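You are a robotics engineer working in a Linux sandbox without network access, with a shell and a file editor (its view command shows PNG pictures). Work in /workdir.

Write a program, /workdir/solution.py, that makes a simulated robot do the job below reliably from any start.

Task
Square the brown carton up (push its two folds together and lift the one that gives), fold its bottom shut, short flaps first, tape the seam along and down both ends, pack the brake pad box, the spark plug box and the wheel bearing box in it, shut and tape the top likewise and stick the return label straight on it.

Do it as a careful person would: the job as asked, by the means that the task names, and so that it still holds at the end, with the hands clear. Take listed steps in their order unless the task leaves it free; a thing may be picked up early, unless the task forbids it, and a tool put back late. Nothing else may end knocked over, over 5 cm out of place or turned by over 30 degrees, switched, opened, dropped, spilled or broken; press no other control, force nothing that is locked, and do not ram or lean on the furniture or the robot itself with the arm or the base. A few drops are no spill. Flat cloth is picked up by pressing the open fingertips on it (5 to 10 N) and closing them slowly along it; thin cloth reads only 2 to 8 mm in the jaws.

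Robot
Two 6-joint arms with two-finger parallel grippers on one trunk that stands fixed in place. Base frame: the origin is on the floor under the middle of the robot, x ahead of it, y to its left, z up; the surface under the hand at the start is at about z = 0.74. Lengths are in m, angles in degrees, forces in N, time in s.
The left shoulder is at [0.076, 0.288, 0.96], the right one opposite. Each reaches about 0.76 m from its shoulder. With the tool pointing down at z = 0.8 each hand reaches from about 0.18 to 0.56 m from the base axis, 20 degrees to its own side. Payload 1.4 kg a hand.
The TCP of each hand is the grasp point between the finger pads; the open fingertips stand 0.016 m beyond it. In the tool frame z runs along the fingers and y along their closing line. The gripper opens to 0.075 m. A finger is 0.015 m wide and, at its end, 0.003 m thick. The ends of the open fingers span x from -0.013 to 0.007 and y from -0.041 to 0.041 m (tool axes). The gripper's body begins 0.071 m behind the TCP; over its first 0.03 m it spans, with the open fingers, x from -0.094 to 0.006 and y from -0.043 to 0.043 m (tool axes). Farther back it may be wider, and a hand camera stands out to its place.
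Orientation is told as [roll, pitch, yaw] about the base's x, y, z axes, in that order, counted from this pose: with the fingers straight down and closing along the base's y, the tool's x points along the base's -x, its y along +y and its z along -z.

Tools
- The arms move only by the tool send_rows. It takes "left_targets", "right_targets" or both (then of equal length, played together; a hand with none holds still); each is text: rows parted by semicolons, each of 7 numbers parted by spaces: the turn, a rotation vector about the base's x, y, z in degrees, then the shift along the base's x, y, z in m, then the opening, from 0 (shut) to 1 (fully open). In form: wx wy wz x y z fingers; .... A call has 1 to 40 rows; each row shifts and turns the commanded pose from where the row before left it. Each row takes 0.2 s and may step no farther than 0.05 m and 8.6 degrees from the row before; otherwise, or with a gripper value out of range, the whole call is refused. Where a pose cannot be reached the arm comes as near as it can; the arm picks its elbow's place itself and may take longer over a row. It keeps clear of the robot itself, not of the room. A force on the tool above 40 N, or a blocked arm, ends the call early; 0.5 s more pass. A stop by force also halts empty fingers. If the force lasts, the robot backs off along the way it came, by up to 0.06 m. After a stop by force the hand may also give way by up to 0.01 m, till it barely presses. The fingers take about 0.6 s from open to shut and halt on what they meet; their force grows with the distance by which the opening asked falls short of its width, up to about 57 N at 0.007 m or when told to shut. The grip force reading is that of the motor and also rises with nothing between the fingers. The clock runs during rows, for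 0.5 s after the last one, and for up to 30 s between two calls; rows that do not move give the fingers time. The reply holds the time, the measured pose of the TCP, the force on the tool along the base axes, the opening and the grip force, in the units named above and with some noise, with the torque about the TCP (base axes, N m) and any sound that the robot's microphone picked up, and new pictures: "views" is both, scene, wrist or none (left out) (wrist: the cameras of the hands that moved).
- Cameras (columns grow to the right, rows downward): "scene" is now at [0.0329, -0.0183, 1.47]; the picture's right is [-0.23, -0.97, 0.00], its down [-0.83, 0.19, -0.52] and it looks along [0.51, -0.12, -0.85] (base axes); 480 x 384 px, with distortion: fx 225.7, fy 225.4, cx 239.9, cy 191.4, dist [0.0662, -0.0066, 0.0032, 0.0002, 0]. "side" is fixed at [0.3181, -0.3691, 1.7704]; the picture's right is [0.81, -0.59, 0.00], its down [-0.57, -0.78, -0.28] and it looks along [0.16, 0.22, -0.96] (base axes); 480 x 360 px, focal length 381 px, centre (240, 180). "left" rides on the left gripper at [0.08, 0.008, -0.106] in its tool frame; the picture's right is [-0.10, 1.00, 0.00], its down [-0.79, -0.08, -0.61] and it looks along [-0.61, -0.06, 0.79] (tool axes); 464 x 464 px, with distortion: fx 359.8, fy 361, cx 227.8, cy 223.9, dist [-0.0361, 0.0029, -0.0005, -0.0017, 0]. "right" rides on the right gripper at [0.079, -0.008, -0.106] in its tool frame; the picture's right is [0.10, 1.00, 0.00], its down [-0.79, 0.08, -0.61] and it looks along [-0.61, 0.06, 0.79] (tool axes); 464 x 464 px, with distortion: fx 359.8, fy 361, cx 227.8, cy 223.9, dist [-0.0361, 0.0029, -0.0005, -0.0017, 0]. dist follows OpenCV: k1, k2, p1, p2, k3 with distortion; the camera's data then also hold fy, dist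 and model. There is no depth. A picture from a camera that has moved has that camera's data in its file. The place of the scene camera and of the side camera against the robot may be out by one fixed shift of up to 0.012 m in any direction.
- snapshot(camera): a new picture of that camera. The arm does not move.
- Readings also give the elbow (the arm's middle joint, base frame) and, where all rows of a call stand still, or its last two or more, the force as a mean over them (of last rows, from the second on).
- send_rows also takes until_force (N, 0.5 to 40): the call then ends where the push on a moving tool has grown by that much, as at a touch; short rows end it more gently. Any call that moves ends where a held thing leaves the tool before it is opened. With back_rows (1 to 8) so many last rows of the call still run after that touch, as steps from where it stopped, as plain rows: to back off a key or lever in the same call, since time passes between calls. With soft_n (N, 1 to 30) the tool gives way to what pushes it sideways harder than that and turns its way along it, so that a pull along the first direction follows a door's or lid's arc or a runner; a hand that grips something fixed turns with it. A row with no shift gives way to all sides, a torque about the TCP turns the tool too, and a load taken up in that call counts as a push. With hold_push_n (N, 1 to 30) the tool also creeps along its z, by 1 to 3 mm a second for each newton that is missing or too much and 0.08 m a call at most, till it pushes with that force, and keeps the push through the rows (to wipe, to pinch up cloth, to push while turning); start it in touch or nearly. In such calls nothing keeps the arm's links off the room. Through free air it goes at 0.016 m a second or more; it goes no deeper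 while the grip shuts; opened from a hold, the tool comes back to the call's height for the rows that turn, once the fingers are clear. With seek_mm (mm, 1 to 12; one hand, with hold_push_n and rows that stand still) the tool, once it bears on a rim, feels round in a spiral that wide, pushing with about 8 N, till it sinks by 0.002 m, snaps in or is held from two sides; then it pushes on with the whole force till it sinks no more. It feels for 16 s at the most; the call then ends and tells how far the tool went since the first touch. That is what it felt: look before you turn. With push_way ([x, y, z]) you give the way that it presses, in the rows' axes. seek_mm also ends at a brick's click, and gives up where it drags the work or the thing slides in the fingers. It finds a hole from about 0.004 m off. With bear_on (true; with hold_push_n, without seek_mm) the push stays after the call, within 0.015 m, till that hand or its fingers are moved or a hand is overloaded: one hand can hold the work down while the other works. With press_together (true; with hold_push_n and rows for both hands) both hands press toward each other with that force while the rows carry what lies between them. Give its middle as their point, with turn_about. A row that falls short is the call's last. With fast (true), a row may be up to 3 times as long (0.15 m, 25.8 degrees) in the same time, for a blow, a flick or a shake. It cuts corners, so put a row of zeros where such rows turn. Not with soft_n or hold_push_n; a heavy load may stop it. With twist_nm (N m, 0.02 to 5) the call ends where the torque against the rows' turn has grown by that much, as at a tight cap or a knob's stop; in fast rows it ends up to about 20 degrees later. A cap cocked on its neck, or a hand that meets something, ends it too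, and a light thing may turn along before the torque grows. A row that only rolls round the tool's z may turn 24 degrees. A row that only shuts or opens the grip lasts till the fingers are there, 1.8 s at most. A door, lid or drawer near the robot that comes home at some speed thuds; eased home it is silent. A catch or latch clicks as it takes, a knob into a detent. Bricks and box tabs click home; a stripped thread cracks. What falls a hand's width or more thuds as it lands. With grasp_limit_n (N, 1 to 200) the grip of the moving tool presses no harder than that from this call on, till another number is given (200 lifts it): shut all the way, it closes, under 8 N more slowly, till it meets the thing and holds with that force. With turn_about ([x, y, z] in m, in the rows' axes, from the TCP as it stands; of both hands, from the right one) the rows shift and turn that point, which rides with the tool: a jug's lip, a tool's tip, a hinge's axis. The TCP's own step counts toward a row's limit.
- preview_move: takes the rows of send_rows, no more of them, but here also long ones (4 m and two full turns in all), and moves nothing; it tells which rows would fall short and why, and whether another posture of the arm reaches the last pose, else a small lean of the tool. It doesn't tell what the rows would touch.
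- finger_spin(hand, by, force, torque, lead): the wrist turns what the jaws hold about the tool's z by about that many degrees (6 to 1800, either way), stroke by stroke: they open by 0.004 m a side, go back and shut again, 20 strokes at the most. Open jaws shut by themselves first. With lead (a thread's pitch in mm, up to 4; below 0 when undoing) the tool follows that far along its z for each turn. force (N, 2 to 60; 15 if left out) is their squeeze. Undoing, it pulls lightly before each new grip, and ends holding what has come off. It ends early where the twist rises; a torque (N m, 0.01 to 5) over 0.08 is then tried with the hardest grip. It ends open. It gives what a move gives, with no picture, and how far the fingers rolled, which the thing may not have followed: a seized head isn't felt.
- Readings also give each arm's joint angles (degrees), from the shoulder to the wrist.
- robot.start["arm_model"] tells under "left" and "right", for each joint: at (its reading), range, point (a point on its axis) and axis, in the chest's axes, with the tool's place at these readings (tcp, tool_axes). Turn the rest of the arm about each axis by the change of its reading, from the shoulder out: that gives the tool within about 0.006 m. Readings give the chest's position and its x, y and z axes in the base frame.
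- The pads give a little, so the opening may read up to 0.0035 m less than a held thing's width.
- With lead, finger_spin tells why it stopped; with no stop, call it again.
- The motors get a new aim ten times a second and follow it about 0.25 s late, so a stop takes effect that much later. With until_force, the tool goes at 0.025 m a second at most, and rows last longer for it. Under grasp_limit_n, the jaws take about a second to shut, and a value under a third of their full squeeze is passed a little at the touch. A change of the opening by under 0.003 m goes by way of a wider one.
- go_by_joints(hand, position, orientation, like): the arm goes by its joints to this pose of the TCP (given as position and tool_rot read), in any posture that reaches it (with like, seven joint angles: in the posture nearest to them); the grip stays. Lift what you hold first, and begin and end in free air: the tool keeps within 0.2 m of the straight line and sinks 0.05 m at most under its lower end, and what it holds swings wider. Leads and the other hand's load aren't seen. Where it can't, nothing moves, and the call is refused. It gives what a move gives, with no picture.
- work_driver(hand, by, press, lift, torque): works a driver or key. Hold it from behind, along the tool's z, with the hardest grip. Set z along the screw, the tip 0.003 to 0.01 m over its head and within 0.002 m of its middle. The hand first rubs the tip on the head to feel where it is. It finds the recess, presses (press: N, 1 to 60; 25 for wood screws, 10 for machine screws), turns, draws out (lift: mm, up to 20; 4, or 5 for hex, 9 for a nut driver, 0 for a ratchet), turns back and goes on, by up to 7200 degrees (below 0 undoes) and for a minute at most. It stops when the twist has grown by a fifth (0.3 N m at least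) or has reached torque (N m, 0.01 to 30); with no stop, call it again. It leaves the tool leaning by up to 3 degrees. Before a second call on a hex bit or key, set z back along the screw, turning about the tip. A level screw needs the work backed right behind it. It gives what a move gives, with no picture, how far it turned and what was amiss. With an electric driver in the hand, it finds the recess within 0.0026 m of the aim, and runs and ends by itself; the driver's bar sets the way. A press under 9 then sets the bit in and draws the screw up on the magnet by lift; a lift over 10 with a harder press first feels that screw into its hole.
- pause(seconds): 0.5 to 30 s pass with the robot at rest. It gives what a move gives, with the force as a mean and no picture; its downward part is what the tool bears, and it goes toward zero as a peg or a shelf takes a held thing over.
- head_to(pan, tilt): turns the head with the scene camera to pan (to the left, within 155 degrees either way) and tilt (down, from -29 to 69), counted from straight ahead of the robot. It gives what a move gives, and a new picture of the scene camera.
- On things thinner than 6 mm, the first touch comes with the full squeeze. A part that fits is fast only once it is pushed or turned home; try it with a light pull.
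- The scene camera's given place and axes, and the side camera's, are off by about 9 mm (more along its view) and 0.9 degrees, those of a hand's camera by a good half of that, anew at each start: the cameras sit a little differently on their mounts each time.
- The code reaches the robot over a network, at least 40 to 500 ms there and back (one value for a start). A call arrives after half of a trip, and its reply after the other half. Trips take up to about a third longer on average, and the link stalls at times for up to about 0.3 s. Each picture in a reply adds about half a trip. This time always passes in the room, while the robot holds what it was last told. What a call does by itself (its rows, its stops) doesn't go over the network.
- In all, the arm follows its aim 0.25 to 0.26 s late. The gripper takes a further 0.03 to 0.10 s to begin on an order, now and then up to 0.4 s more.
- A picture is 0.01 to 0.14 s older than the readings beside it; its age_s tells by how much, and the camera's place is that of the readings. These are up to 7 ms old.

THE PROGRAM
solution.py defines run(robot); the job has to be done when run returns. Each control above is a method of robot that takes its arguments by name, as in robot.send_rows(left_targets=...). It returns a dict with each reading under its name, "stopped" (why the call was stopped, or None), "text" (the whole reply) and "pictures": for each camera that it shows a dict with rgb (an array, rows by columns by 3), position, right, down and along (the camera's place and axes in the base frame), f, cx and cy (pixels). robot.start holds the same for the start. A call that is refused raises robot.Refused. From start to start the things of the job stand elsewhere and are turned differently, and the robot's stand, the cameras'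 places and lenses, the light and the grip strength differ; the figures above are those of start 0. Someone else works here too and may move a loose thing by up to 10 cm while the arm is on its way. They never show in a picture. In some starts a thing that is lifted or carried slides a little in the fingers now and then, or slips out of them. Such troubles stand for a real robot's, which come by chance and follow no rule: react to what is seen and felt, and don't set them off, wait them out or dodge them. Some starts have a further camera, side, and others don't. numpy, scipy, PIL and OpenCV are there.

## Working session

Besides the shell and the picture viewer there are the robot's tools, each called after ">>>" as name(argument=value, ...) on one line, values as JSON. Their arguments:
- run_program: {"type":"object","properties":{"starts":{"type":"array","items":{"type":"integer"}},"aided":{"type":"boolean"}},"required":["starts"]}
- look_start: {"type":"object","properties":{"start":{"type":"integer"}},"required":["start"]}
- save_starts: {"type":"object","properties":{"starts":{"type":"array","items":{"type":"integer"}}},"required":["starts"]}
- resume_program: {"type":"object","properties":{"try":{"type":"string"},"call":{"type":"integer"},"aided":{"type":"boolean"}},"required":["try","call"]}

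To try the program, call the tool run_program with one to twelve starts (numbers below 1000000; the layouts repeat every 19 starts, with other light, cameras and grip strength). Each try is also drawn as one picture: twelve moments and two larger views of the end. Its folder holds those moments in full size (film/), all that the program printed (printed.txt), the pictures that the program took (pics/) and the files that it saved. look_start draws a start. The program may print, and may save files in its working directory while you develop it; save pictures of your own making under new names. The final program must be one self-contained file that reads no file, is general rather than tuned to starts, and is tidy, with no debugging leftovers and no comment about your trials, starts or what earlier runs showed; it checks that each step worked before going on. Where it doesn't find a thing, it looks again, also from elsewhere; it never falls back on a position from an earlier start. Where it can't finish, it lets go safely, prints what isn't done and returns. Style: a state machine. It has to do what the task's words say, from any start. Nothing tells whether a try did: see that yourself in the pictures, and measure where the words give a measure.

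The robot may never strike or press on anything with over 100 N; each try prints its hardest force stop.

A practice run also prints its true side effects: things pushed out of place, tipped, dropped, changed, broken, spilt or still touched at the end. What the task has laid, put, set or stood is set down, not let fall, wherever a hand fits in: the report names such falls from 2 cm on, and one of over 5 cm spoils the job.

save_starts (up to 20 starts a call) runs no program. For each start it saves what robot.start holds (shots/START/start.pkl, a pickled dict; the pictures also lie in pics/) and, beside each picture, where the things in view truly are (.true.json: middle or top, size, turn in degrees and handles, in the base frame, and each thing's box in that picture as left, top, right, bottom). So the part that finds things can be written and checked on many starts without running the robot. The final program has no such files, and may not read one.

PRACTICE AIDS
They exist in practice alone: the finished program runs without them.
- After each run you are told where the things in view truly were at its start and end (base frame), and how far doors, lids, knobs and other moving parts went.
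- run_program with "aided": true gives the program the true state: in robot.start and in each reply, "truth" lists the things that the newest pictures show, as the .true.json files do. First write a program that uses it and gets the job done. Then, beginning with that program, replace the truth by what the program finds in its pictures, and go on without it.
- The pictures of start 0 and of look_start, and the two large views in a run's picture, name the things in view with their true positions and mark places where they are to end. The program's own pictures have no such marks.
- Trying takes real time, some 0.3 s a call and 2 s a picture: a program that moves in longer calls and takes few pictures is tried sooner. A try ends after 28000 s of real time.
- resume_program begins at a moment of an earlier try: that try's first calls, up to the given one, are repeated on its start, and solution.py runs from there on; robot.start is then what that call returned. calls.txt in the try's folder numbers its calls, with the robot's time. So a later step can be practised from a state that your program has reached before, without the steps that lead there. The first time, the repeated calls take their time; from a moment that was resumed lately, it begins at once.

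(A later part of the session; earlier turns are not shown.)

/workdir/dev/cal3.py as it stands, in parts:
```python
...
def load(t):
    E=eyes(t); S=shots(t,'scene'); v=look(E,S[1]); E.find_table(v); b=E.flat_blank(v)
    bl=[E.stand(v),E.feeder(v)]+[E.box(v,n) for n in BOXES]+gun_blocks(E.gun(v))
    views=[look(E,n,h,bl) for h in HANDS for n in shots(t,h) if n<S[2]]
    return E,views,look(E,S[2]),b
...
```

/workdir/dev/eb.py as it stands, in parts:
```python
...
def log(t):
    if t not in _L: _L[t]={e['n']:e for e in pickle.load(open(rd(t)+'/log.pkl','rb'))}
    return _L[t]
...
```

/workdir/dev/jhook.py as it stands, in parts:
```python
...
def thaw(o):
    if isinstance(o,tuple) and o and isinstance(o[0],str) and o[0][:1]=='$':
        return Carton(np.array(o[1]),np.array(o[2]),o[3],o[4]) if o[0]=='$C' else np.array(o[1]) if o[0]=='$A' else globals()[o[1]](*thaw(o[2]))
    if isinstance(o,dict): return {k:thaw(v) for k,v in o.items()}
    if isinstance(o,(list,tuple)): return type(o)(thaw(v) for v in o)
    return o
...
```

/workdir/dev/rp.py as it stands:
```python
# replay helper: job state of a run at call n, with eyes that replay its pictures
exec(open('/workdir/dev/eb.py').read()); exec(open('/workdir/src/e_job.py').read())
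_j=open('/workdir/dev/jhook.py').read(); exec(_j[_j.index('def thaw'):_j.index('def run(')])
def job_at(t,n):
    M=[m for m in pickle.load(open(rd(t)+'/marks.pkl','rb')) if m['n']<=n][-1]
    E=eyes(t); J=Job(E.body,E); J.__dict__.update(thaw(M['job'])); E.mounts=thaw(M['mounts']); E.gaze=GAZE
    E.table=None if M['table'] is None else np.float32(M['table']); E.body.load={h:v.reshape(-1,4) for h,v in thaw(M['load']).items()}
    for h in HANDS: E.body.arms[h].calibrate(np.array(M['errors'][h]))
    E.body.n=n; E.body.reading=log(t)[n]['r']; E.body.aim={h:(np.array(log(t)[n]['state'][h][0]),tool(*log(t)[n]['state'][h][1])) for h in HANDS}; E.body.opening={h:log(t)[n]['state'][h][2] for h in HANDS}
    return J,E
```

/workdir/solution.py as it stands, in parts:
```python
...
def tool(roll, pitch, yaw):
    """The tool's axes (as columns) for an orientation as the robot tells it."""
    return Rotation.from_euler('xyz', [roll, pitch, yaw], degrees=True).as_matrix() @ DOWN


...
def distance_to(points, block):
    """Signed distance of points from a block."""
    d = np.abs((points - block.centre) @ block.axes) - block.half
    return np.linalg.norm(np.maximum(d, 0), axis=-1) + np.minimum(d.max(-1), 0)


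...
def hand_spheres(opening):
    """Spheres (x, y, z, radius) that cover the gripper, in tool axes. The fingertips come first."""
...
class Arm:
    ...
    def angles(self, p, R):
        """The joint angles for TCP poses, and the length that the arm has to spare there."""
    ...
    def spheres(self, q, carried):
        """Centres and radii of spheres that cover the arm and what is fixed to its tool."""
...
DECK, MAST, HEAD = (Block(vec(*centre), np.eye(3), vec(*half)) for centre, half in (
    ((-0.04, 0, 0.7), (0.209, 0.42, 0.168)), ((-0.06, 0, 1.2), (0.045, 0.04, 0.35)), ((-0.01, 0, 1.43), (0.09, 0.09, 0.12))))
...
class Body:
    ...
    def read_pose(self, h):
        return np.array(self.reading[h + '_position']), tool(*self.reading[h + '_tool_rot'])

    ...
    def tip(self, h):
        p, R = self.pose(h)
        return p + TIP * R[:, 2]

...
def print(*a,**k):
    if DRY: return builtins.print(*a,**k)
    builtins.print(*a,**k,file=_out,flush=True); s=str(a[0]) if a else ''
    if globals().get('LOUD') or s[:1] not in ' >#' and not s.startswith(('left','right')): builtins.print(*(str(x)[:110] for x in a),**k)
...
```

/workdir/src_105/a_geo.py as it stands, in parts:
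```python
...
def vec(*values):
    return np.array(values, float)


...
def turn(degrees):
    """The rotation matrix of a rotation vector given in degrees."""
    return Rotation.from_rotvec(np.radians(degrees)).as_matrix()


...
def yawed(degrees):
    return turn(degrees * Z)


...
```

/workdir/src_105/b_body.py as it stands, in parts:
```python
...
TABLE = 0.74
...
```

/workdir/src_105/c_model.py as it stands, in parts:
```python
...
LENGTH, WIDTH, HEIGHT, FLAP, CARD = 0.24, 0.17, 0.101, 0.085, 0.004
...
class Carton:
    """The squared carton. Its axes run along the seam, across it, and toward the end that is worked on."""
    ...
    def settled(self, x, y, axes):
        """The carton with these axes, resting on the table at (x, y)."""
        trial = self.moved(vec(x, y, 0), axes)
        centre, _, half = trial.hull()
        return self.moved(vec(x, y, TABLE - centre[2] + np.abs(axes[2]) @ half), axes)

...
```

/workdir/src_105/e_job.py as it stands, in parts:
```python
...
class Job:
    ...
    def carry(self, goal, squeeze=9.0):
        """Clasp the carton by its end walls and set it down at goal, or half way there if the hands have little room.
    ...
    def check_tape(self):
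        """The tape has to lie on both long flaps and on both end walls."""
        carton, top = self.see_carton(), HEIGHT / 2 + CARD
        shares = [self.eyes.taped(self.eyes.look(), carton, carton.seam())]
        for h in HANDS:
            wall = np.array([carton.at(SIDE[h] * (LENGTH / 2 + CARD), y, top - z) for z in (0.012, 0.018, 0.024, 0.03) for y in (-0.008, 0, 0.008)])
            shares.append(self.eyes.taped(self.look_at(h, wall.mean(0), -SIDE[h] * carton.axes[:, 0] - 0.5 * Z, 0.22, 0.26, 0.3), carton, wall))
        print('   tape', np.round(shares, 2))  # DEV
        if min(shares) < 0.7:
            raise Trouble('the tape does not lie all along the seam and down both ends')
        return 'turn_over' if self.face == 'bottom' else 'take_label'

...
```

```bash
cd /workdir; python3 - <<'E'
exec(open('/workdir/dev/rp.py').read())
import glob
def selfgap(b,h,q,op):
    c,r=b.arms[h].spheres(q,hand_spheres(op)); n=len(hand_spheres(op))
    deck=(distance_to(c,DECK)-r)[:-2]
    d=np.linalg.norm(c[:n+4,None]-c[None,-4:],axis=-1)-r[:n+4,None]-r[None,-4:]
    return 'deck %.3f@%d self %.3f@%s'%(deck.min(),deck.argmin()-n,d.min(),(np.unravel_index(d.argmin(),d.shape)[0]-n,np.unravel_index(d.argmin(),d.shape)[1]))
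t='105_start64'; L=log(t); J,E=job_at(t,364); b=E.body
for n in list(range(377,386))+[398,399,413,414]+list(range(423,432)):
    b.reading=L[n]['r']; st=L[n]['state']['right']; a=b.arms['right']
    qa=a.angles(np.array(st[0]),tool(*st[1]))[0]-a.errors; qm=a.angles(*b.read_pose('right'))[0]
    print(n,np.degrees(qm).round(),selfgap(b,'right',qm,0),'| aim',np.degrees(qa).round(),selfgap(b,'right',qa,0),'reach' in L[n]['r']['text'], b.tip('right').round(3),b.tip('left').round(3))
# all 'meet the body' events
for d in sorted(glob.glob('runs/10[125]_start*')):
    for n,e in log(d[5:]).items():
        m=re.findall(r'(left|right) hand out of reach.*?\((row.*?)\)',e['r']['text'])
        if m and e['name']=='send_rows':
            b.reading=e['r']; h=m[0][0]; q=b.arms[h].angles(*b.read_pose(h))[0]
            print(d[5:],n,h,m[0][1][:95],np.degrees(q).round(),selfgap(b,h,q,0))
E
grep -n "def carry(" -A40 solution.py | grep -n "holding" 
```

```text
377 [-67.  -3.  85.  85.   1.   6.] deck 0.177@-42 self 0.078@(np.int64(-1), np.int64(1)) | aim [-67.  -3.  84.  86.   1.   6.] deck 0.179@10 self 0.078@(np.int64(-1), np.int64(1)) False [ 0.174 -0.553  0.997] [ 0.324 -0.028  0.894]
378 [-47.  -7. 137.  30.  70.  54.] deck -0.002@-1 self 0.081@(np.int64(3), np.int64(2)) | aim [-47.  -7. 138.  30.  72.  56.] deck 0.000@-1 self 0.080@(np.int64(3), np.int64(2)) False [ 0.327 -0.344  0.895] [ 0.324 -0.029  0.896]
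379 [-47.  -7. 137.  30.  70.  54.] deck -0.002@-1 self 0.081@(np.int64(3), np.int64(2)) | aim [-47.  -7. 138.  30.  72.  56.] deck 0.000@-1 self 0.080@(np.int64(3), np.int64(2)) False [ 0.327 -0.344  0.895] [ 0.324 -0.029  0.896]
380 [-45.  -9. 140.  26.  70.  51.] deck -0.001@-1 self 0.071@(np.int64(3), np.int64(3)) | aim [-45. -10. 141.  24.  71.  50.] deck 0.000@-1 self 0.068@(np.int64(3), np.int64(3)) False [ 0.326 -0.331  0.893] [ 0.317 -0.036  0.893]
381 [-43. -11. 143.  20.  70.  46.] deck 0.001@-1 self 0.059@(np.int64(3), np.int64(3)) | aim [-43. -13. 144.  19.  70.  45.] deck 0.001@-1 self 0.055@(np.int64(3), np.int64(3)) False [ 0.327 -0.323  0.895] [ 0.319 -0.046  0.896]
382 [-41. -13. 146.  17.  71.  42.] deck -0.002@-1 self 0.048@(np.int64(3), np.int64(3)) | aim [-40. -14. 147.  19.  73.  40.] deck -0.009@-1 self 0.043@(np.int64(3), np.int64(3)) True [ 0.322 -0.307  0.897] [ 0.316 -0.061  0.905]
383 [-41. -13. 146.  16.  71.  42.] deck -0.000@-1 self 0.048@(np.int64(3), np.int64(3)) | aim [-41. -13. 146.  16.  71.  42.] deck -0.000@-1 self 0.048@(np.int64(3), np.int64(3)) True [ 0.324 -0.31   0.897] [ 0.316 -0.064  0.906]
384 [-41. -13. 146.  16.  71.  42.] deck 0.000@-1 self 0.048@(np.int64(3), np.int64(3)) | aim [-41. -13. 146.  16.  71.  42.] deck -0.000@-1 self 0.048@(np.int64(3), np.int64(3)) False [ 0.324 -0.31   0.897] [ 0.316 -0.064  0.906]
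385 [-42. -14. 145.  14.  68.  42.] deck 0.007@-1 self 0.050@(np.int64(3), np.int64(3)) | aim [-41. -13. 146.  16.  71.  42.] deck -0.000@-1 self 0.048@(np.int64(3), np.int64(3)) False [ 0.332 -0.322  0.897] [ 0.316 -0.062  0.901]
398 [-39.  -5. 135.  48.  72.  73.] deck 0.004@-1 self 0.081@(np.int64(-10), np.int64(3)) | aim [-38.  -6. 136.  46.  74.  72.] deck 0.007@-1 self 0.081@(np.int64(-7), np.int64(3)) False [ 0.311 -0.29   0.895] [ 0.244 -0.023  0.897]
399 [-37.  -8. 137.  44.  73.  69.] deck 0.003@-1 self 0.075@(np.int64(-7), np.int64(3)) | aim [-37.  -8. 137.  44.  73.  69.] deck 0.003@-1 self 0.075@(np.int64(-7), np.int64(3)) True [ 0.308 -0.279  0.898] [ 0.249 -0.04   0.911]
413 [-33. -17. 145.  26.  69.  51.] deck 0.003@-1 self 0.053@(np.int64(3), np.int64(3)) | aim [-33. -17. 146.  24.  70.  49.] deck 0.003@-1 self 0.048@(np.int64(3), np.int64(3)) False [ 0.313 -0.271  0.896] [ 0.225 -0.011  0.897]
414 [-32. -18. 147.  25.  70.  49.] deck -0.003@-1 self 0.044@(np.int64(3), np.int64(3)) | aim [-32. -18. 147.  25.  70.  49.] deck -0.003@-1 self 0.044@(np.int64(3), np.int64(3)) True [ 0.305 -0.261  0.896] [ 0.228 -0.025  0.909]
423 [-68.  -4.  85.  87.   1.   6.] deck 0.178@-42 self 0.075@(np.int64(-1), np.int64(1)) | aim [-67.  -3.  84.  86.   1.   6.] deck 0.179@10 self 0.078@(np.int64(-1), np.int64(1)) False [ 0.169 -0.548  1.002] [0.195 0.009 0.896]
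424 [-38.   3. 126.  67.  70.  90.] deck 0.009@-1 self 0.084@(np.int64(-10), np.int64(3)) | aim [-37.   4. 126.  66.  72.  93.] deck 0.018@-1 self 0.087@(np.int64(-10), np.int64(3)) False [ 0.305 -0.285  0.893] [0.196 0.007 0.9  ]
425 [-38.   3. 126.  67.  70.  90.] deck 0.009@-1 self 0.084@(np.int64(-10), np.int64(3)) | aim [-37.   4. 126.  66.  72.  93.] deck 0.018@-1 self 0.087@(np.int64(-10), np.int64(3)) False [ 0.305 -0.285  0.893] [0.196 0.007 0.9  ]
426 [-36.   1. 129.  62.  71.  89.] deck 0.011@-1 self 0.081@(np.int64(-10), np.int64(3)) | aim [-35.   1. 130.  61.  73.  87.] deck 0.014@-1 self 0.082@(np.int64(-10), np.int64(3)) False [ 0.304 -0.275  0.892] [0.197 0.007 0.886]
427 [-34.  -1. 131.  57.  72.  84.] deck 0.012@-1 self 0.079@(np.int64(-10), np.int64(3)) | aim [-34.  -3. 132.  56.  74.  82.] deck 0.013@-1 self 0.079@(np.int64(-10), np.int64(3)) False [ 0.304 -0.267  0.894] [ 0.203 -0.01   0.895]
428 [-33.  -5. 135.  53.  73.  78.] deck 0.005@-1 self 0.072@(np.int64(-10), np.int64(3)) | aim [-30.  -6. 138.  56.  75.  74.] deck -0.018@-1 self 0.056@(np.int64(-10), np.int64(3)) True [ 0.297 -0.255  0.896] [ 0.208 -0.025  0.906]
429 [-33.  -5. 135.  53.  73.  77.] deck 0.005@-1 self 0.072@(np.int64(-10), np.int64(3)) | aim [-30.  -6. 138.  56.  75.  74.] deck -0.018@-1 self 0.056@(np.int64(-10), np.int64(3)) False [ 0.298 -0.255  0.896] [ 0.208 -0.026  0.906]
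430 [-13.  33.  70.  91.  35.  18.] deck 0.157@10 self 0.101@(np.int64(-1), np.int64(0)) | aim [-11.  33.  72.  92.  40.  15.] deck 0.157@10 self 0.091@(np.int64(-1), np.int64(0)) False [ 0.393 -0.274  0.904] [ 0.382 -0.03   0.901]
431 [-13.  41.  65.  91.  35.  19.] deck 0.147@10 self 0.107@(np.int64(-1), np.int64(0)) | aim [-10.  41.  66.  92.  41.  17.] deck 0.146@10 self 0.102@(np.int64(-1), np.int64(0)) False [ 0.409 -0.275  0.88 ] [ 0.401 -0.03   0.877]
101_start24 139 left row 35: the arm would meet the other arm; short by 0.005 m and 0.0 degrees [-90.  36.  70.  14.  55. -49.] deck 0.123@-12 self 0.192@(np.int64(3), np.int64(0))
101_start24 145 left row 15: the arm can't take that pose from this posture; short by 0.006 m and 2.0 degrees [-66.  44.   5.  85.  14. -44.] deck 0.143@10 self 0.210@(np.int64(-1), np.int64(0))
101_start27 215 right row 26: joint 4 at its end (1 is at the shoulder [-56.  70.   6. 100.  13. -73.] deck 0.092@10 self 0.228@(np.int64(3), np.int64(0))
101_start27 340 right row 3: the arm would meet the robot's body; short by 0.009 m and 2.0 degrees [-29. -11. 148.   6.  58.  26.] deck -0.004@-1 self 0.036@(np.int64(3), np.int64(3))
101_start27 343 right row 1: the arm would meet the robot's body; short by 0.009 m and 0.0 degrees [-29. -11. 149.   6.  58.  25.] deck -0.005@-1 self 0.035@(np.int64(3), np.int64(3))
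101_start27 345 right row 1: the arm would meet the robot's body; short by 0.009 m and 0.0 degrees [-29. -12. 149.   6.  58.  25.] deck -0.006@-1 self 0.035@(np.int64(3), np.int64(3))
101_start37 128 left row 1: the arm can't take that pose from this posture; short by 0.0 m and 7.0 degrees [-51.  42.  26.  71. -13. -52.] deck 0.145@10 self 0.223@(np.int64(3), np.int64(0))
102_start40 294 right row 4: the arm would meet the robot's body; short by 0.004 m and 1.0 degrees [-29. -10. 147.   6.  59.  25.] deck 0.003@-1 self 0.041@(np.int64(3), np.int64(3))
102_start49 451 right row 3: the arm would meet the robot's body; short by 0.005 m and 1.0 degrees [ 96.   1.  99.  39. -71.  16.] deck 0.167@-1 self 0.139@(np.int64(-1), np.int64(2))
102_start49 453 right row 1: the arm would meet the robot's body; short by 0.004 m and 0.0 degrees [ 96.   1.  99.  39. -71.  17.] deck 0.167@-1 self 0.139@(np.int64(-1), np.int64(2))
102_start49 454 right row 1: the arm would meet the robot's body; short by 0.008 m and 1.0 degrees [ 96.   1.  99.  39. -71.  16.] deck 0.167@-1 self 0.139@(np.int64(-1), np.int64(2))
102_start49 457 right row 1: the arm would meet the robot's body; short by 0.011 m and 0.0 degrees [ 96.   1.  99.  39. -71.  16.] deck 0.167@-1 self 0.140@(np.int64(-1), np.int64(2))
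102_start49 458 right row 1: the arm would meet the robot's body; short by 0.011 m and 0.0 degrees [ 96.   1.  99.  39. -71.  16.] deck 0.167@-1 self 0.140@(np.int64(-1), np.int64(2))
102_start49 460 right row 1: the arm would meet the robot's body; short by 0.012 m and 0.0 degrees [ 96.   1.  99.  39. -71.  16.] deck 0.167@-1 self 0.140@(np.int64(-1), np.int64(2))
102_start49 461 right row 1: the arm would meet the robot's body; short by 0.011 m and 0.0 degrees [ 96.   1.  99.  39. -71.  16.] deck 0.167@-1 self 0.140@(np.int64(-1), np.int64(2))
102_start53 379 right row 34: the arm would meet the robot's body; short by 0.001 m and 6.0 degrees [ 88. -33. 118.  93. -33. -24.] deck 0.097@-42 self -0.016@(np.int64(-1), np.int64(2))
102_start53 380 right row 1: the arm would meet the robot's body; short by 0.002 m and 6.0 degrees [ 88. -33. 118.  93. -33. -24.] deck 0.098@-42 self -0.017@(np.int64(-1), np.int64(2))
102_start53 386 right row 22: the arm would meet the robot's body; short by 0.005 m and 3.0 degrees [101. -35. 125.  82. -59. -72.] deck 0.074@-1 self 0.009@(np.int64(-1), np.int64(3))
102_start53 387 right row 1: the arm would meet the robot's body; short by 0.01 m and 8.0 degrees [101. -35. 125.  82. -59. -72.] deck 0.074@-1 self 0.009@(np.int64(-1), np.int64(3))
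102_start53 393 right row 19: the arm would meet the robot's body; short by 0.009 m and 4.0 degrees [ 90. -34. 118.  87. -46. -39.] deck 0.111@-42 self -0.011@(np.int64(-1), np.int64(3))
102_start53 399 right row 24: the arm would meet the robot's body; short by 0.014 m and 6.0 degrees [ 77. -35. 120.  81. -33. -26.] deck 0.089@-42 self -0.010@(np.int64(-1), np.int64(3))
102_start53 405 right row 20: the arm would meet the robot's body; short by 0.01 m and 4.0 degrees [ 82. -41. 118.  91. -37. -28.] deck 0.109@-42 self -0.016@(np.int64(-1), np.int64(2))
102_start55 746 right row 17: the arm would meet the robot's body; short by 0.008 m and 3.0 degrees [ 82. -45. 119.  82. -41. -27.] deck 0.123@-42 self -0.010@(np.int64(-1), np.int64(3))
102_start55 747 right row 1: the arm would meet the robot's body; short by 0.019 m and 7.0 degrees [ 82. -45. 119.  82. -41. -28.] deck 0.124@-42 self -0.011@(np.int64(-1), np.int64(3))
105_start64 382 right row 3: the arm would meet the robot's body; short by 0.004 m and 1.0 degrees [-41. -13. 146.  17.  71.  42.] deck -0.002@-1 self 0.048@(np.int64(3), np.int64(3))
105_start64 383 right row 1: the arm would meet the robot's body; short by 0.011 m and 3.0 degrees [-41. -13. 146.  16.  71.  42.] deck -0.000@-1 self 0.048@(np.int64(3), np.int64(3))
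105_start64 387 right row 1: the arm would meet the robot's body; short by 0.012 m and 0.0 degrees [-41. -14. 146.  18.  72.  41.] deck -0.004@-1 self 0.047@(np.int64(3), np.int64(3))
105_start64 388 right row 1: the arm would meet the robot's body; short by 0.012 m and 0.0 degrees [-41. -14. 146.  18.  72.  41.] deck -0.004@-1 self 0.048@(np.int64(3), np.int64(3))
105_start64 399 right row 4: the arm would meet the robot's body; short by 0.01 m and 2.0 degrees [-37.  -8. 137.  44.  73.  69.] deck 0.003@-1 self 0.075@(np.int64(-7), np.int64(3))
105_start64 402 right row 1: the arm would meet the robot's body; short by 0.011 m and 0.0 degrees [-37.  -8. 138.  48.  74.  68.] deck -0.011@-1 self 0.067@(np.int64(-10), np.int64(3))
105_start64 403 right row 1: the arm would meet the robot's body; short by 0.012 m and 0.0 degrees [-37.  -8. 138.  49.  74.  68.] deck -0.012@-1 self 0.066@(np.int64(-10), np.int64(3))
105_start64 414 right row 3: the arm would meet the robot's body; short by 0.012 m and 3.0 degrees [-32. -18. 147.  25.  70.  49.] deck -0.003@-1 self 0.044@(np.int64(3), np.int64(3))
105_start64 428 right row 4: the arm would meet the robot's body; short by 0.007 m and 1.0 degrees [-33.  -5. 135.  53.  73.  78.] deck 0.005@-1 self 0.072@(np.int64(-10), np.int64(3))
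26:1583-        def holding(k, force=0.0, gap=0.0, weight=0.0, height=0.0):
30:1587-        self.approach(holding(0, gap=0.03))
31:1588-        body.track([holding(0, gap=0.02), holding(0, gap=0.012)], step=0.015)
32:1589-        body.follow(holding(0, squeeze), step=0.012, swing=3, rest=1)
34:1591-        body.follow(side_by_side([holding(k, squeeze, weight=1.0) for k in range(1, len(way) - 1)]), step=0.012, swing=4)
35:1592-        body.follow(holding(-1, squeeze, height=-0.005), step=0.008, swing=3)
36:1593-        body.follow(side_by_side([holding(-1, height=-0.005), holding(-1, gap=0.03, height=-0.005)]), step=0.012, swing=3)
```

```bash
cd /workdir; grep -n "^class Carton" -A95 src/c_model.py
```

```text
9:class Carton:
10-    """The squared carton. Its axes run along the seam, across it, and toward the end that is worked on."""
11-
12-    def __init__(self, centre, axes, flaps=(0, 0, 0, 0), legs=True):
13-        self.centre, self.axes, self.flaps, self.legs = centre, axes, list(flaps), legs
14-
15-    def at(self, *local):
16-        return self.centre + self.axes @ vec(*local)
17-
18-    def seam(self, end=1):
19-        """Points along both sides of the seam at the end that is worked on, or at the other."""
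20-        return np.array([self.at(x, y, end * (HEIGHT / 2 + CARD)) for x in np.linspace(-0.1, 0.1, 15) for y in (-0.007, 0.007)])
21-
22-    def hinge(self, i):
23-        """Middle of a flap's hinge, the way out from its wall, and half its length; 0 and 1 are the short flaps."""
24-        sign, long = 1 - 2 * (i % 2), i > 1
25-        out = sign * self.axes[:, int(long)]
26-        middle = self.centre + out * (WIDTH if long else LENGTH) / 2 + self.axes[:, 2] * (HEIGHT / 2 - (0 if long else CARD))
27-        return middle, out, (LENGTH if long else WIDTH - 2 * CARD) / 2
28-
29-    def flap_axes(self, i, angle):
30-        """The way from hinge to edge of a flap that is folded by angle, and the normal of its outer face."""
31-        out, up, a = self.hinge(i)[1], self.axes[:, 2], math.radians(angle)
32-        return up * math.cos(a) - out * math.sin(a), out * math.cos(a) + up * math.sin(a)
33-
34-    def flap_block(self, i, angle):
35-        middle, _, half = self.hinge(i)
36-        along, normal = self.flap_axes(i, angle)
37-        return Block(middle + along * FLAP / 2, np.column_stack([along, normal, np.cross(along, normal)]), vec(FLAP / 2, CARD / 2, half))
38-
39-    def trunk(self):
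40-        legs = FLAP if self.legs else 0
41-        return Block(self.at(0, 0, -legs / 2), self.axes, vec(LENGTH + CARD, WIDTH + CARD, HEIGHT + CARD + legs) / 2)
42-
43-    def walls(self):
44-        _, _, half = self.trunk()
45-        depth = self.trunk().centre
46-        return [Block(depth + s * self.axes[:, k] * (half[k] - CARD / 2), self.axes, np.where(np.arange(3) == k, CARD / 2, half))
47-                for k in (0, 1) for s in (1, -1)]
48-
49-    def blocks(self, hollow=False, without=()):
50-        flaps = [self.flap_block(i, a) for i, a in enumerate(self.flaps) if i not in without]
51-        return flaps + (self.walls() if hollow else [self.trunk()])
52-
53-    def plates(self, shear=0.0):
54-        """The flaps, walls and legs or floor as the cameras see them, with the end walls out of square by shear."""
55-        up, ends, flaps, rest = self.axes[:, 2], self.axes @ yawed(shear), [], []
56-        for i, angle in enumerate(np.radians(self.flaps)):
57-            sign, span, drop = 1 - 2 * (i % 2), LENGTH if i > 1 else WIDTH, HEIGHT / 2 - CARD * (i < 2)
58-            out = sign * (self.axes[:, 1] if i > 1 else ends[:, 0])
59-            middle = self.centre + sign * (ends[:, 1] * WIDTH if i > 1 else self.axes[:, 0] * LENGTH) / 2
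60-            wall = np.column_stack([up, out, np.cross(up, out)])
61-            flap, half = wall @ yawed(-math.degrees(angle)), vec(FLAP, CARD, span - 2 * CARD) / 2
62-            flaps.append(Block(middle + up * drop + flap @ (half * (1, 1, 0)), flap, half))
63-            rest.append(Block(middle + out * CARD / 2, wall, vec(HEIGHT, CARD, span) / 2))
64-            rest += [Block(middle + out * CARD / 2 - up * (drop + FLAP / 2), wall, half)] * self.legs
65-        return flaps + rest + [Block(self.at(0, 0, -HEIGHT / 2), self.axes, vec(LENGTH, WIDTH, CARD) / 2)] * (not self.legs)
66-
67-    def hull(self):
68-        """One block round all of it."""
69-        rise = FLAP * math.cos(math.radians(min(min(self.flaps), 90)))
70-        centre, axes, half = self.trunk()
71-        return Block(centre + axes[:, 2] * rise / 2, axes, half + Z * rise / 2)
72-
73-    def moved(self, centre, axes):
74-        return Carton(centre, axes, self.flaps, self.legs)
75-
76-    def settled(self, x, y, axes):
77-        """The carton with these axes, resting on the table at (x, y)."""
78-        trial = self.moved(vec(x, y, 0), axes)
79-        centre, _, half = trial.hull()
80-        return self.moved(vec(x, y, TABLE - centre[2] + np.abs(axes[2]) @ half), axes)
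81-
82-    def propped(self, angle):
83-        """The carton tilted back by that angle about its lowest edge on the side of its open end, or else of its y."""
84-        centre, axes, half = self.hull()
85-        side = 2 if abs(axes[2, 2]) < 0.5 else 1
86-        edge, tilt = (centre + half[side] * axes[:, side]) * (1, 1, 0) + TABLE * Z, turn(angle * np.cross(Z, axes[:, side]))
87-        return self.moved(edge + tilt @ (self.centre - edge), tilt @ self.axes)
88-
89-    def way_to(self, goal, count, lift):
90-        """Poses on the way to goal that stay that far above the table."""
91-        swing, way = turn_of(goal.axes @ self.axes.T), []
92-        for k in np.linspace(0, 1, count):
93-            low = self.settled(*(self.centre + k * (goal.centre - self.centre))[:2], turn(k * swing) @ self.axes)
94-            way.append(low.moved(low.centre + lift * Z, low.axes))
95-        return [self] + way + [goal]
96-
97-    def touching(self, i, angle, R, radius, station=0.0):
98-        """Where the fingertips are when fingers with axes R lie against the outer face of a flap."""
99-        along, normal = self.flap_axes(i, angle)
100-        outline = (FINGER_OUTLINE - TIP * Z) @ R.T
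101-        standoff = np.where(radius + outline @ along <= FLAP, CARD / 2 - outline @ normal, -1).max()
102-        return self.hinge(i)[0] + station * self.axes[:, int(i < 2)] + radius * along + standoff * normal
103-
104-    def end_on(self, i, tilt):
```

```bash
cd /workdir; cat > /tmp/t1.py <<'E'
exec(open('/workdir/dev/rp.py').read())
import io,contextlib,glob
J,E=job_at('105_start64',364); print(J.places)
class Stop(Exception): pass
def ap(*a,**k): raise Stop()
J.approach=ap; ob=J.obstacles
for infl in (0,0.018):
  J.obstacles=lambda *a: ob(*a)+[DECK._replace(half=DECK.half+infl)]
  for y in (-0.15,-0.18):
    for x in (0.37,0.385,0.40,0.415):
      c=Carton(vec(x,y,TABLE+0.085+HEIGHT/2),yawed(90)@turn(180*X),legs=False); J.carton=c
      f=io.StringIO()
      with contextlib.redirect_stdout(f):
        try: J.carry(c.settled(*J.places['turning'][:2],yawed(90)@turn(-90*X)))
        except (Stop,NoWay): pass
      print(infl,x,y,f.getvalue().replace('np.float64','').replace('array','').strip())
for d in sorted(glob.glob('runs/105_start*')):
    M=pickle.load(open(d+'/marks.pkl','rb')); T=[thaw(m['job']) for m in M if m['state']=='turn_over']
    if T: print(d[9:],np.round(T[0]['places']['turning'][:2],3),[t['carton'].centre[:2].round(3).tolist() for t in T[1:]], T[0]['things']['stand'].centre[:2].round(2))
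E
python3 /tmp/t1.py
```

```text
{'short flaps': (0.39, -0.13, 84), 'long flaps': (0.39, -0.18, 64), 'turning': (0.39, -0.15, 90), 'packing': (0.38, -0.085, 92), 'taping': [0.405, -0.1825, 126.83333333333333]}
0 0.37 -0.15 clasp [(-5.29), (0.27), (0.23), (0.38)] [(([-0.81,  0.55,  0.2 ]), 0), (([0.47, 0.68, 0.57]), 0)]
0 0.385 -0.15 clasp [(-5.2), (0.51), (0.52)] [(([-0.81,  0.55,  0.2 ]), 0), (([0.57, 0.71, 0.41]), 0)]
0 0.4 -0.15 clasp [(-4.98), (0.65)] [(([-0.81,  0.55,  0.2 ]), 0), (([0.57, 0.77, 0.28]), 0)]
0 0.415 -0.15 clasp [(0.29), (0.65)] [(([-0.81,  0.55,  0.2 ]), 0), (([0.57, 0.77, 0.28]), 0)]
0 0.37 -0.18 clasp [(-5.02), (0.26), (0.23), (0.37)] [(([-0.81,  0.55,  0.2 ]), 0), (([0.71, 0.61, 0.35]), 0)]
0 0.385 -0.18 clasp [(-4.8), (0.65)] [(([-0.81,  0.55,  0.2 ]), 0), (([0.57, 0.77, 0.28]), 0)]
0 0.4 -0.18 clasp [(0.33), (0.65)] [(([-0.81,  0.55,  0.2 ]), 0), (([0.57, 0.77, 0.28]), 0)]
0 0.415 -0.18 clasp [(0.33), (0.65)] [(([-0.81,  0.55,  0.2 ]), 0), (([0.57, 0.77, 0.28]), 0)]
0.018 0.37 -0.15 clasp [(-5.29), (-0.5), (-0.63), (-0.1)] [(([-0.81,  0.55,  0.2 ]), 0), (([0.81, 0.51, 0.29]), 0)]
0.018 0.385 -0.15 clasp [(-5.2), (0.3), (0.2), (0.1)] [(([-0.81,  0.55,  0.2 ]), 0), (([0.71, 0.66, 0.24]), 0)]
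0.018 0.4 -0.15 clasp [(-4.98), (0.65)] [(([-0.81,  0.55,  0.2 ]), 0), (([0.57, 0.77, 0.28]), 0)]
0.018 0.415 -0.15 clasp [(0.29), (0.65)] [(([-0.81,  0.55,  0.2 ]), 0), (([0.57, 0.77, 0.28]), 0)]
0.018 0.37 -0.18 clasp [(-5.02), (-0.5), (-0.63), (-0.15)] [(([-0.81,  0.55,  0.2 ]), 0), (([0.81, 0.51, 0.29]), 0)]
0.018 0.385 -0.18 clasp [(-4.8), (0.25), (0.17), (0.07)] [(([-0.81,  0.55,  0.2 ]), 0), (([0.71, 0.66, 0.24]), 0)]
0.018 0.4 -0.18 clasp [(0.33), (0.65)] [(([-0.81,  0.55,  0.2 ]), 0), (([0.57, 0.77, 0.28]), 0)]
0.018 0.415 -0.18 clasp [(0.33), (0.65)] [(([-0.81,  0.55,  0.2 ]), 0), (([0.57, 0.77, 0.28]), 0)]
start58 [ 0.39 -0.15] [[0.394, -0.155], [0.384, -0.152], [0.351, -0.104]] [ 0.82 -0.2 ]
start59 [ 0.39 -0.15] [[0.391, -0.154], [0.38, -0.147], [0.353, -0.137]] [ 0.73 -0.21]
start60 [ 0.39 -0.15] [[0.388, -0.155], [0.379, -0.152], [0.354, -0.098]] [ 0.89 -0.29]
start61 [ 0.39 -0.15] [[0.391, -0.154], [0.38, -0.151], [0.352, -0.132]] [ 0.79 -0.25]
start62 [ 0.39 -0.15] [[0.392, -0.155], [0.374, -0.152], [0.335, -0.147]] [ 0.78 -0.2 ]
start64 [ 0.39 -0.15] [[0.373, -0.183], [0.326, -0.144], [0.315, -0.125], [0.3, -0.119], [0.378, -0.158], [0.354, -0.108]] [ 0.86 -0.24]
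start68 [ 0.39 -0.15] [[0.39, -0.155], [0.378, -0.15], [0.36, -0.107]] [ 0.69 -0.28]
start69 [ 0.39 -0.15] [[0.392, -0.156], [0.377, -0.153], [0.349, -0.148]] [ 0.79 -0.25]
start72 [ 0.39 -0.15] [[0.394, -0.155], [0.384, -0.152], [0.339, -0.144]] [ 0.84 -0.28]
```

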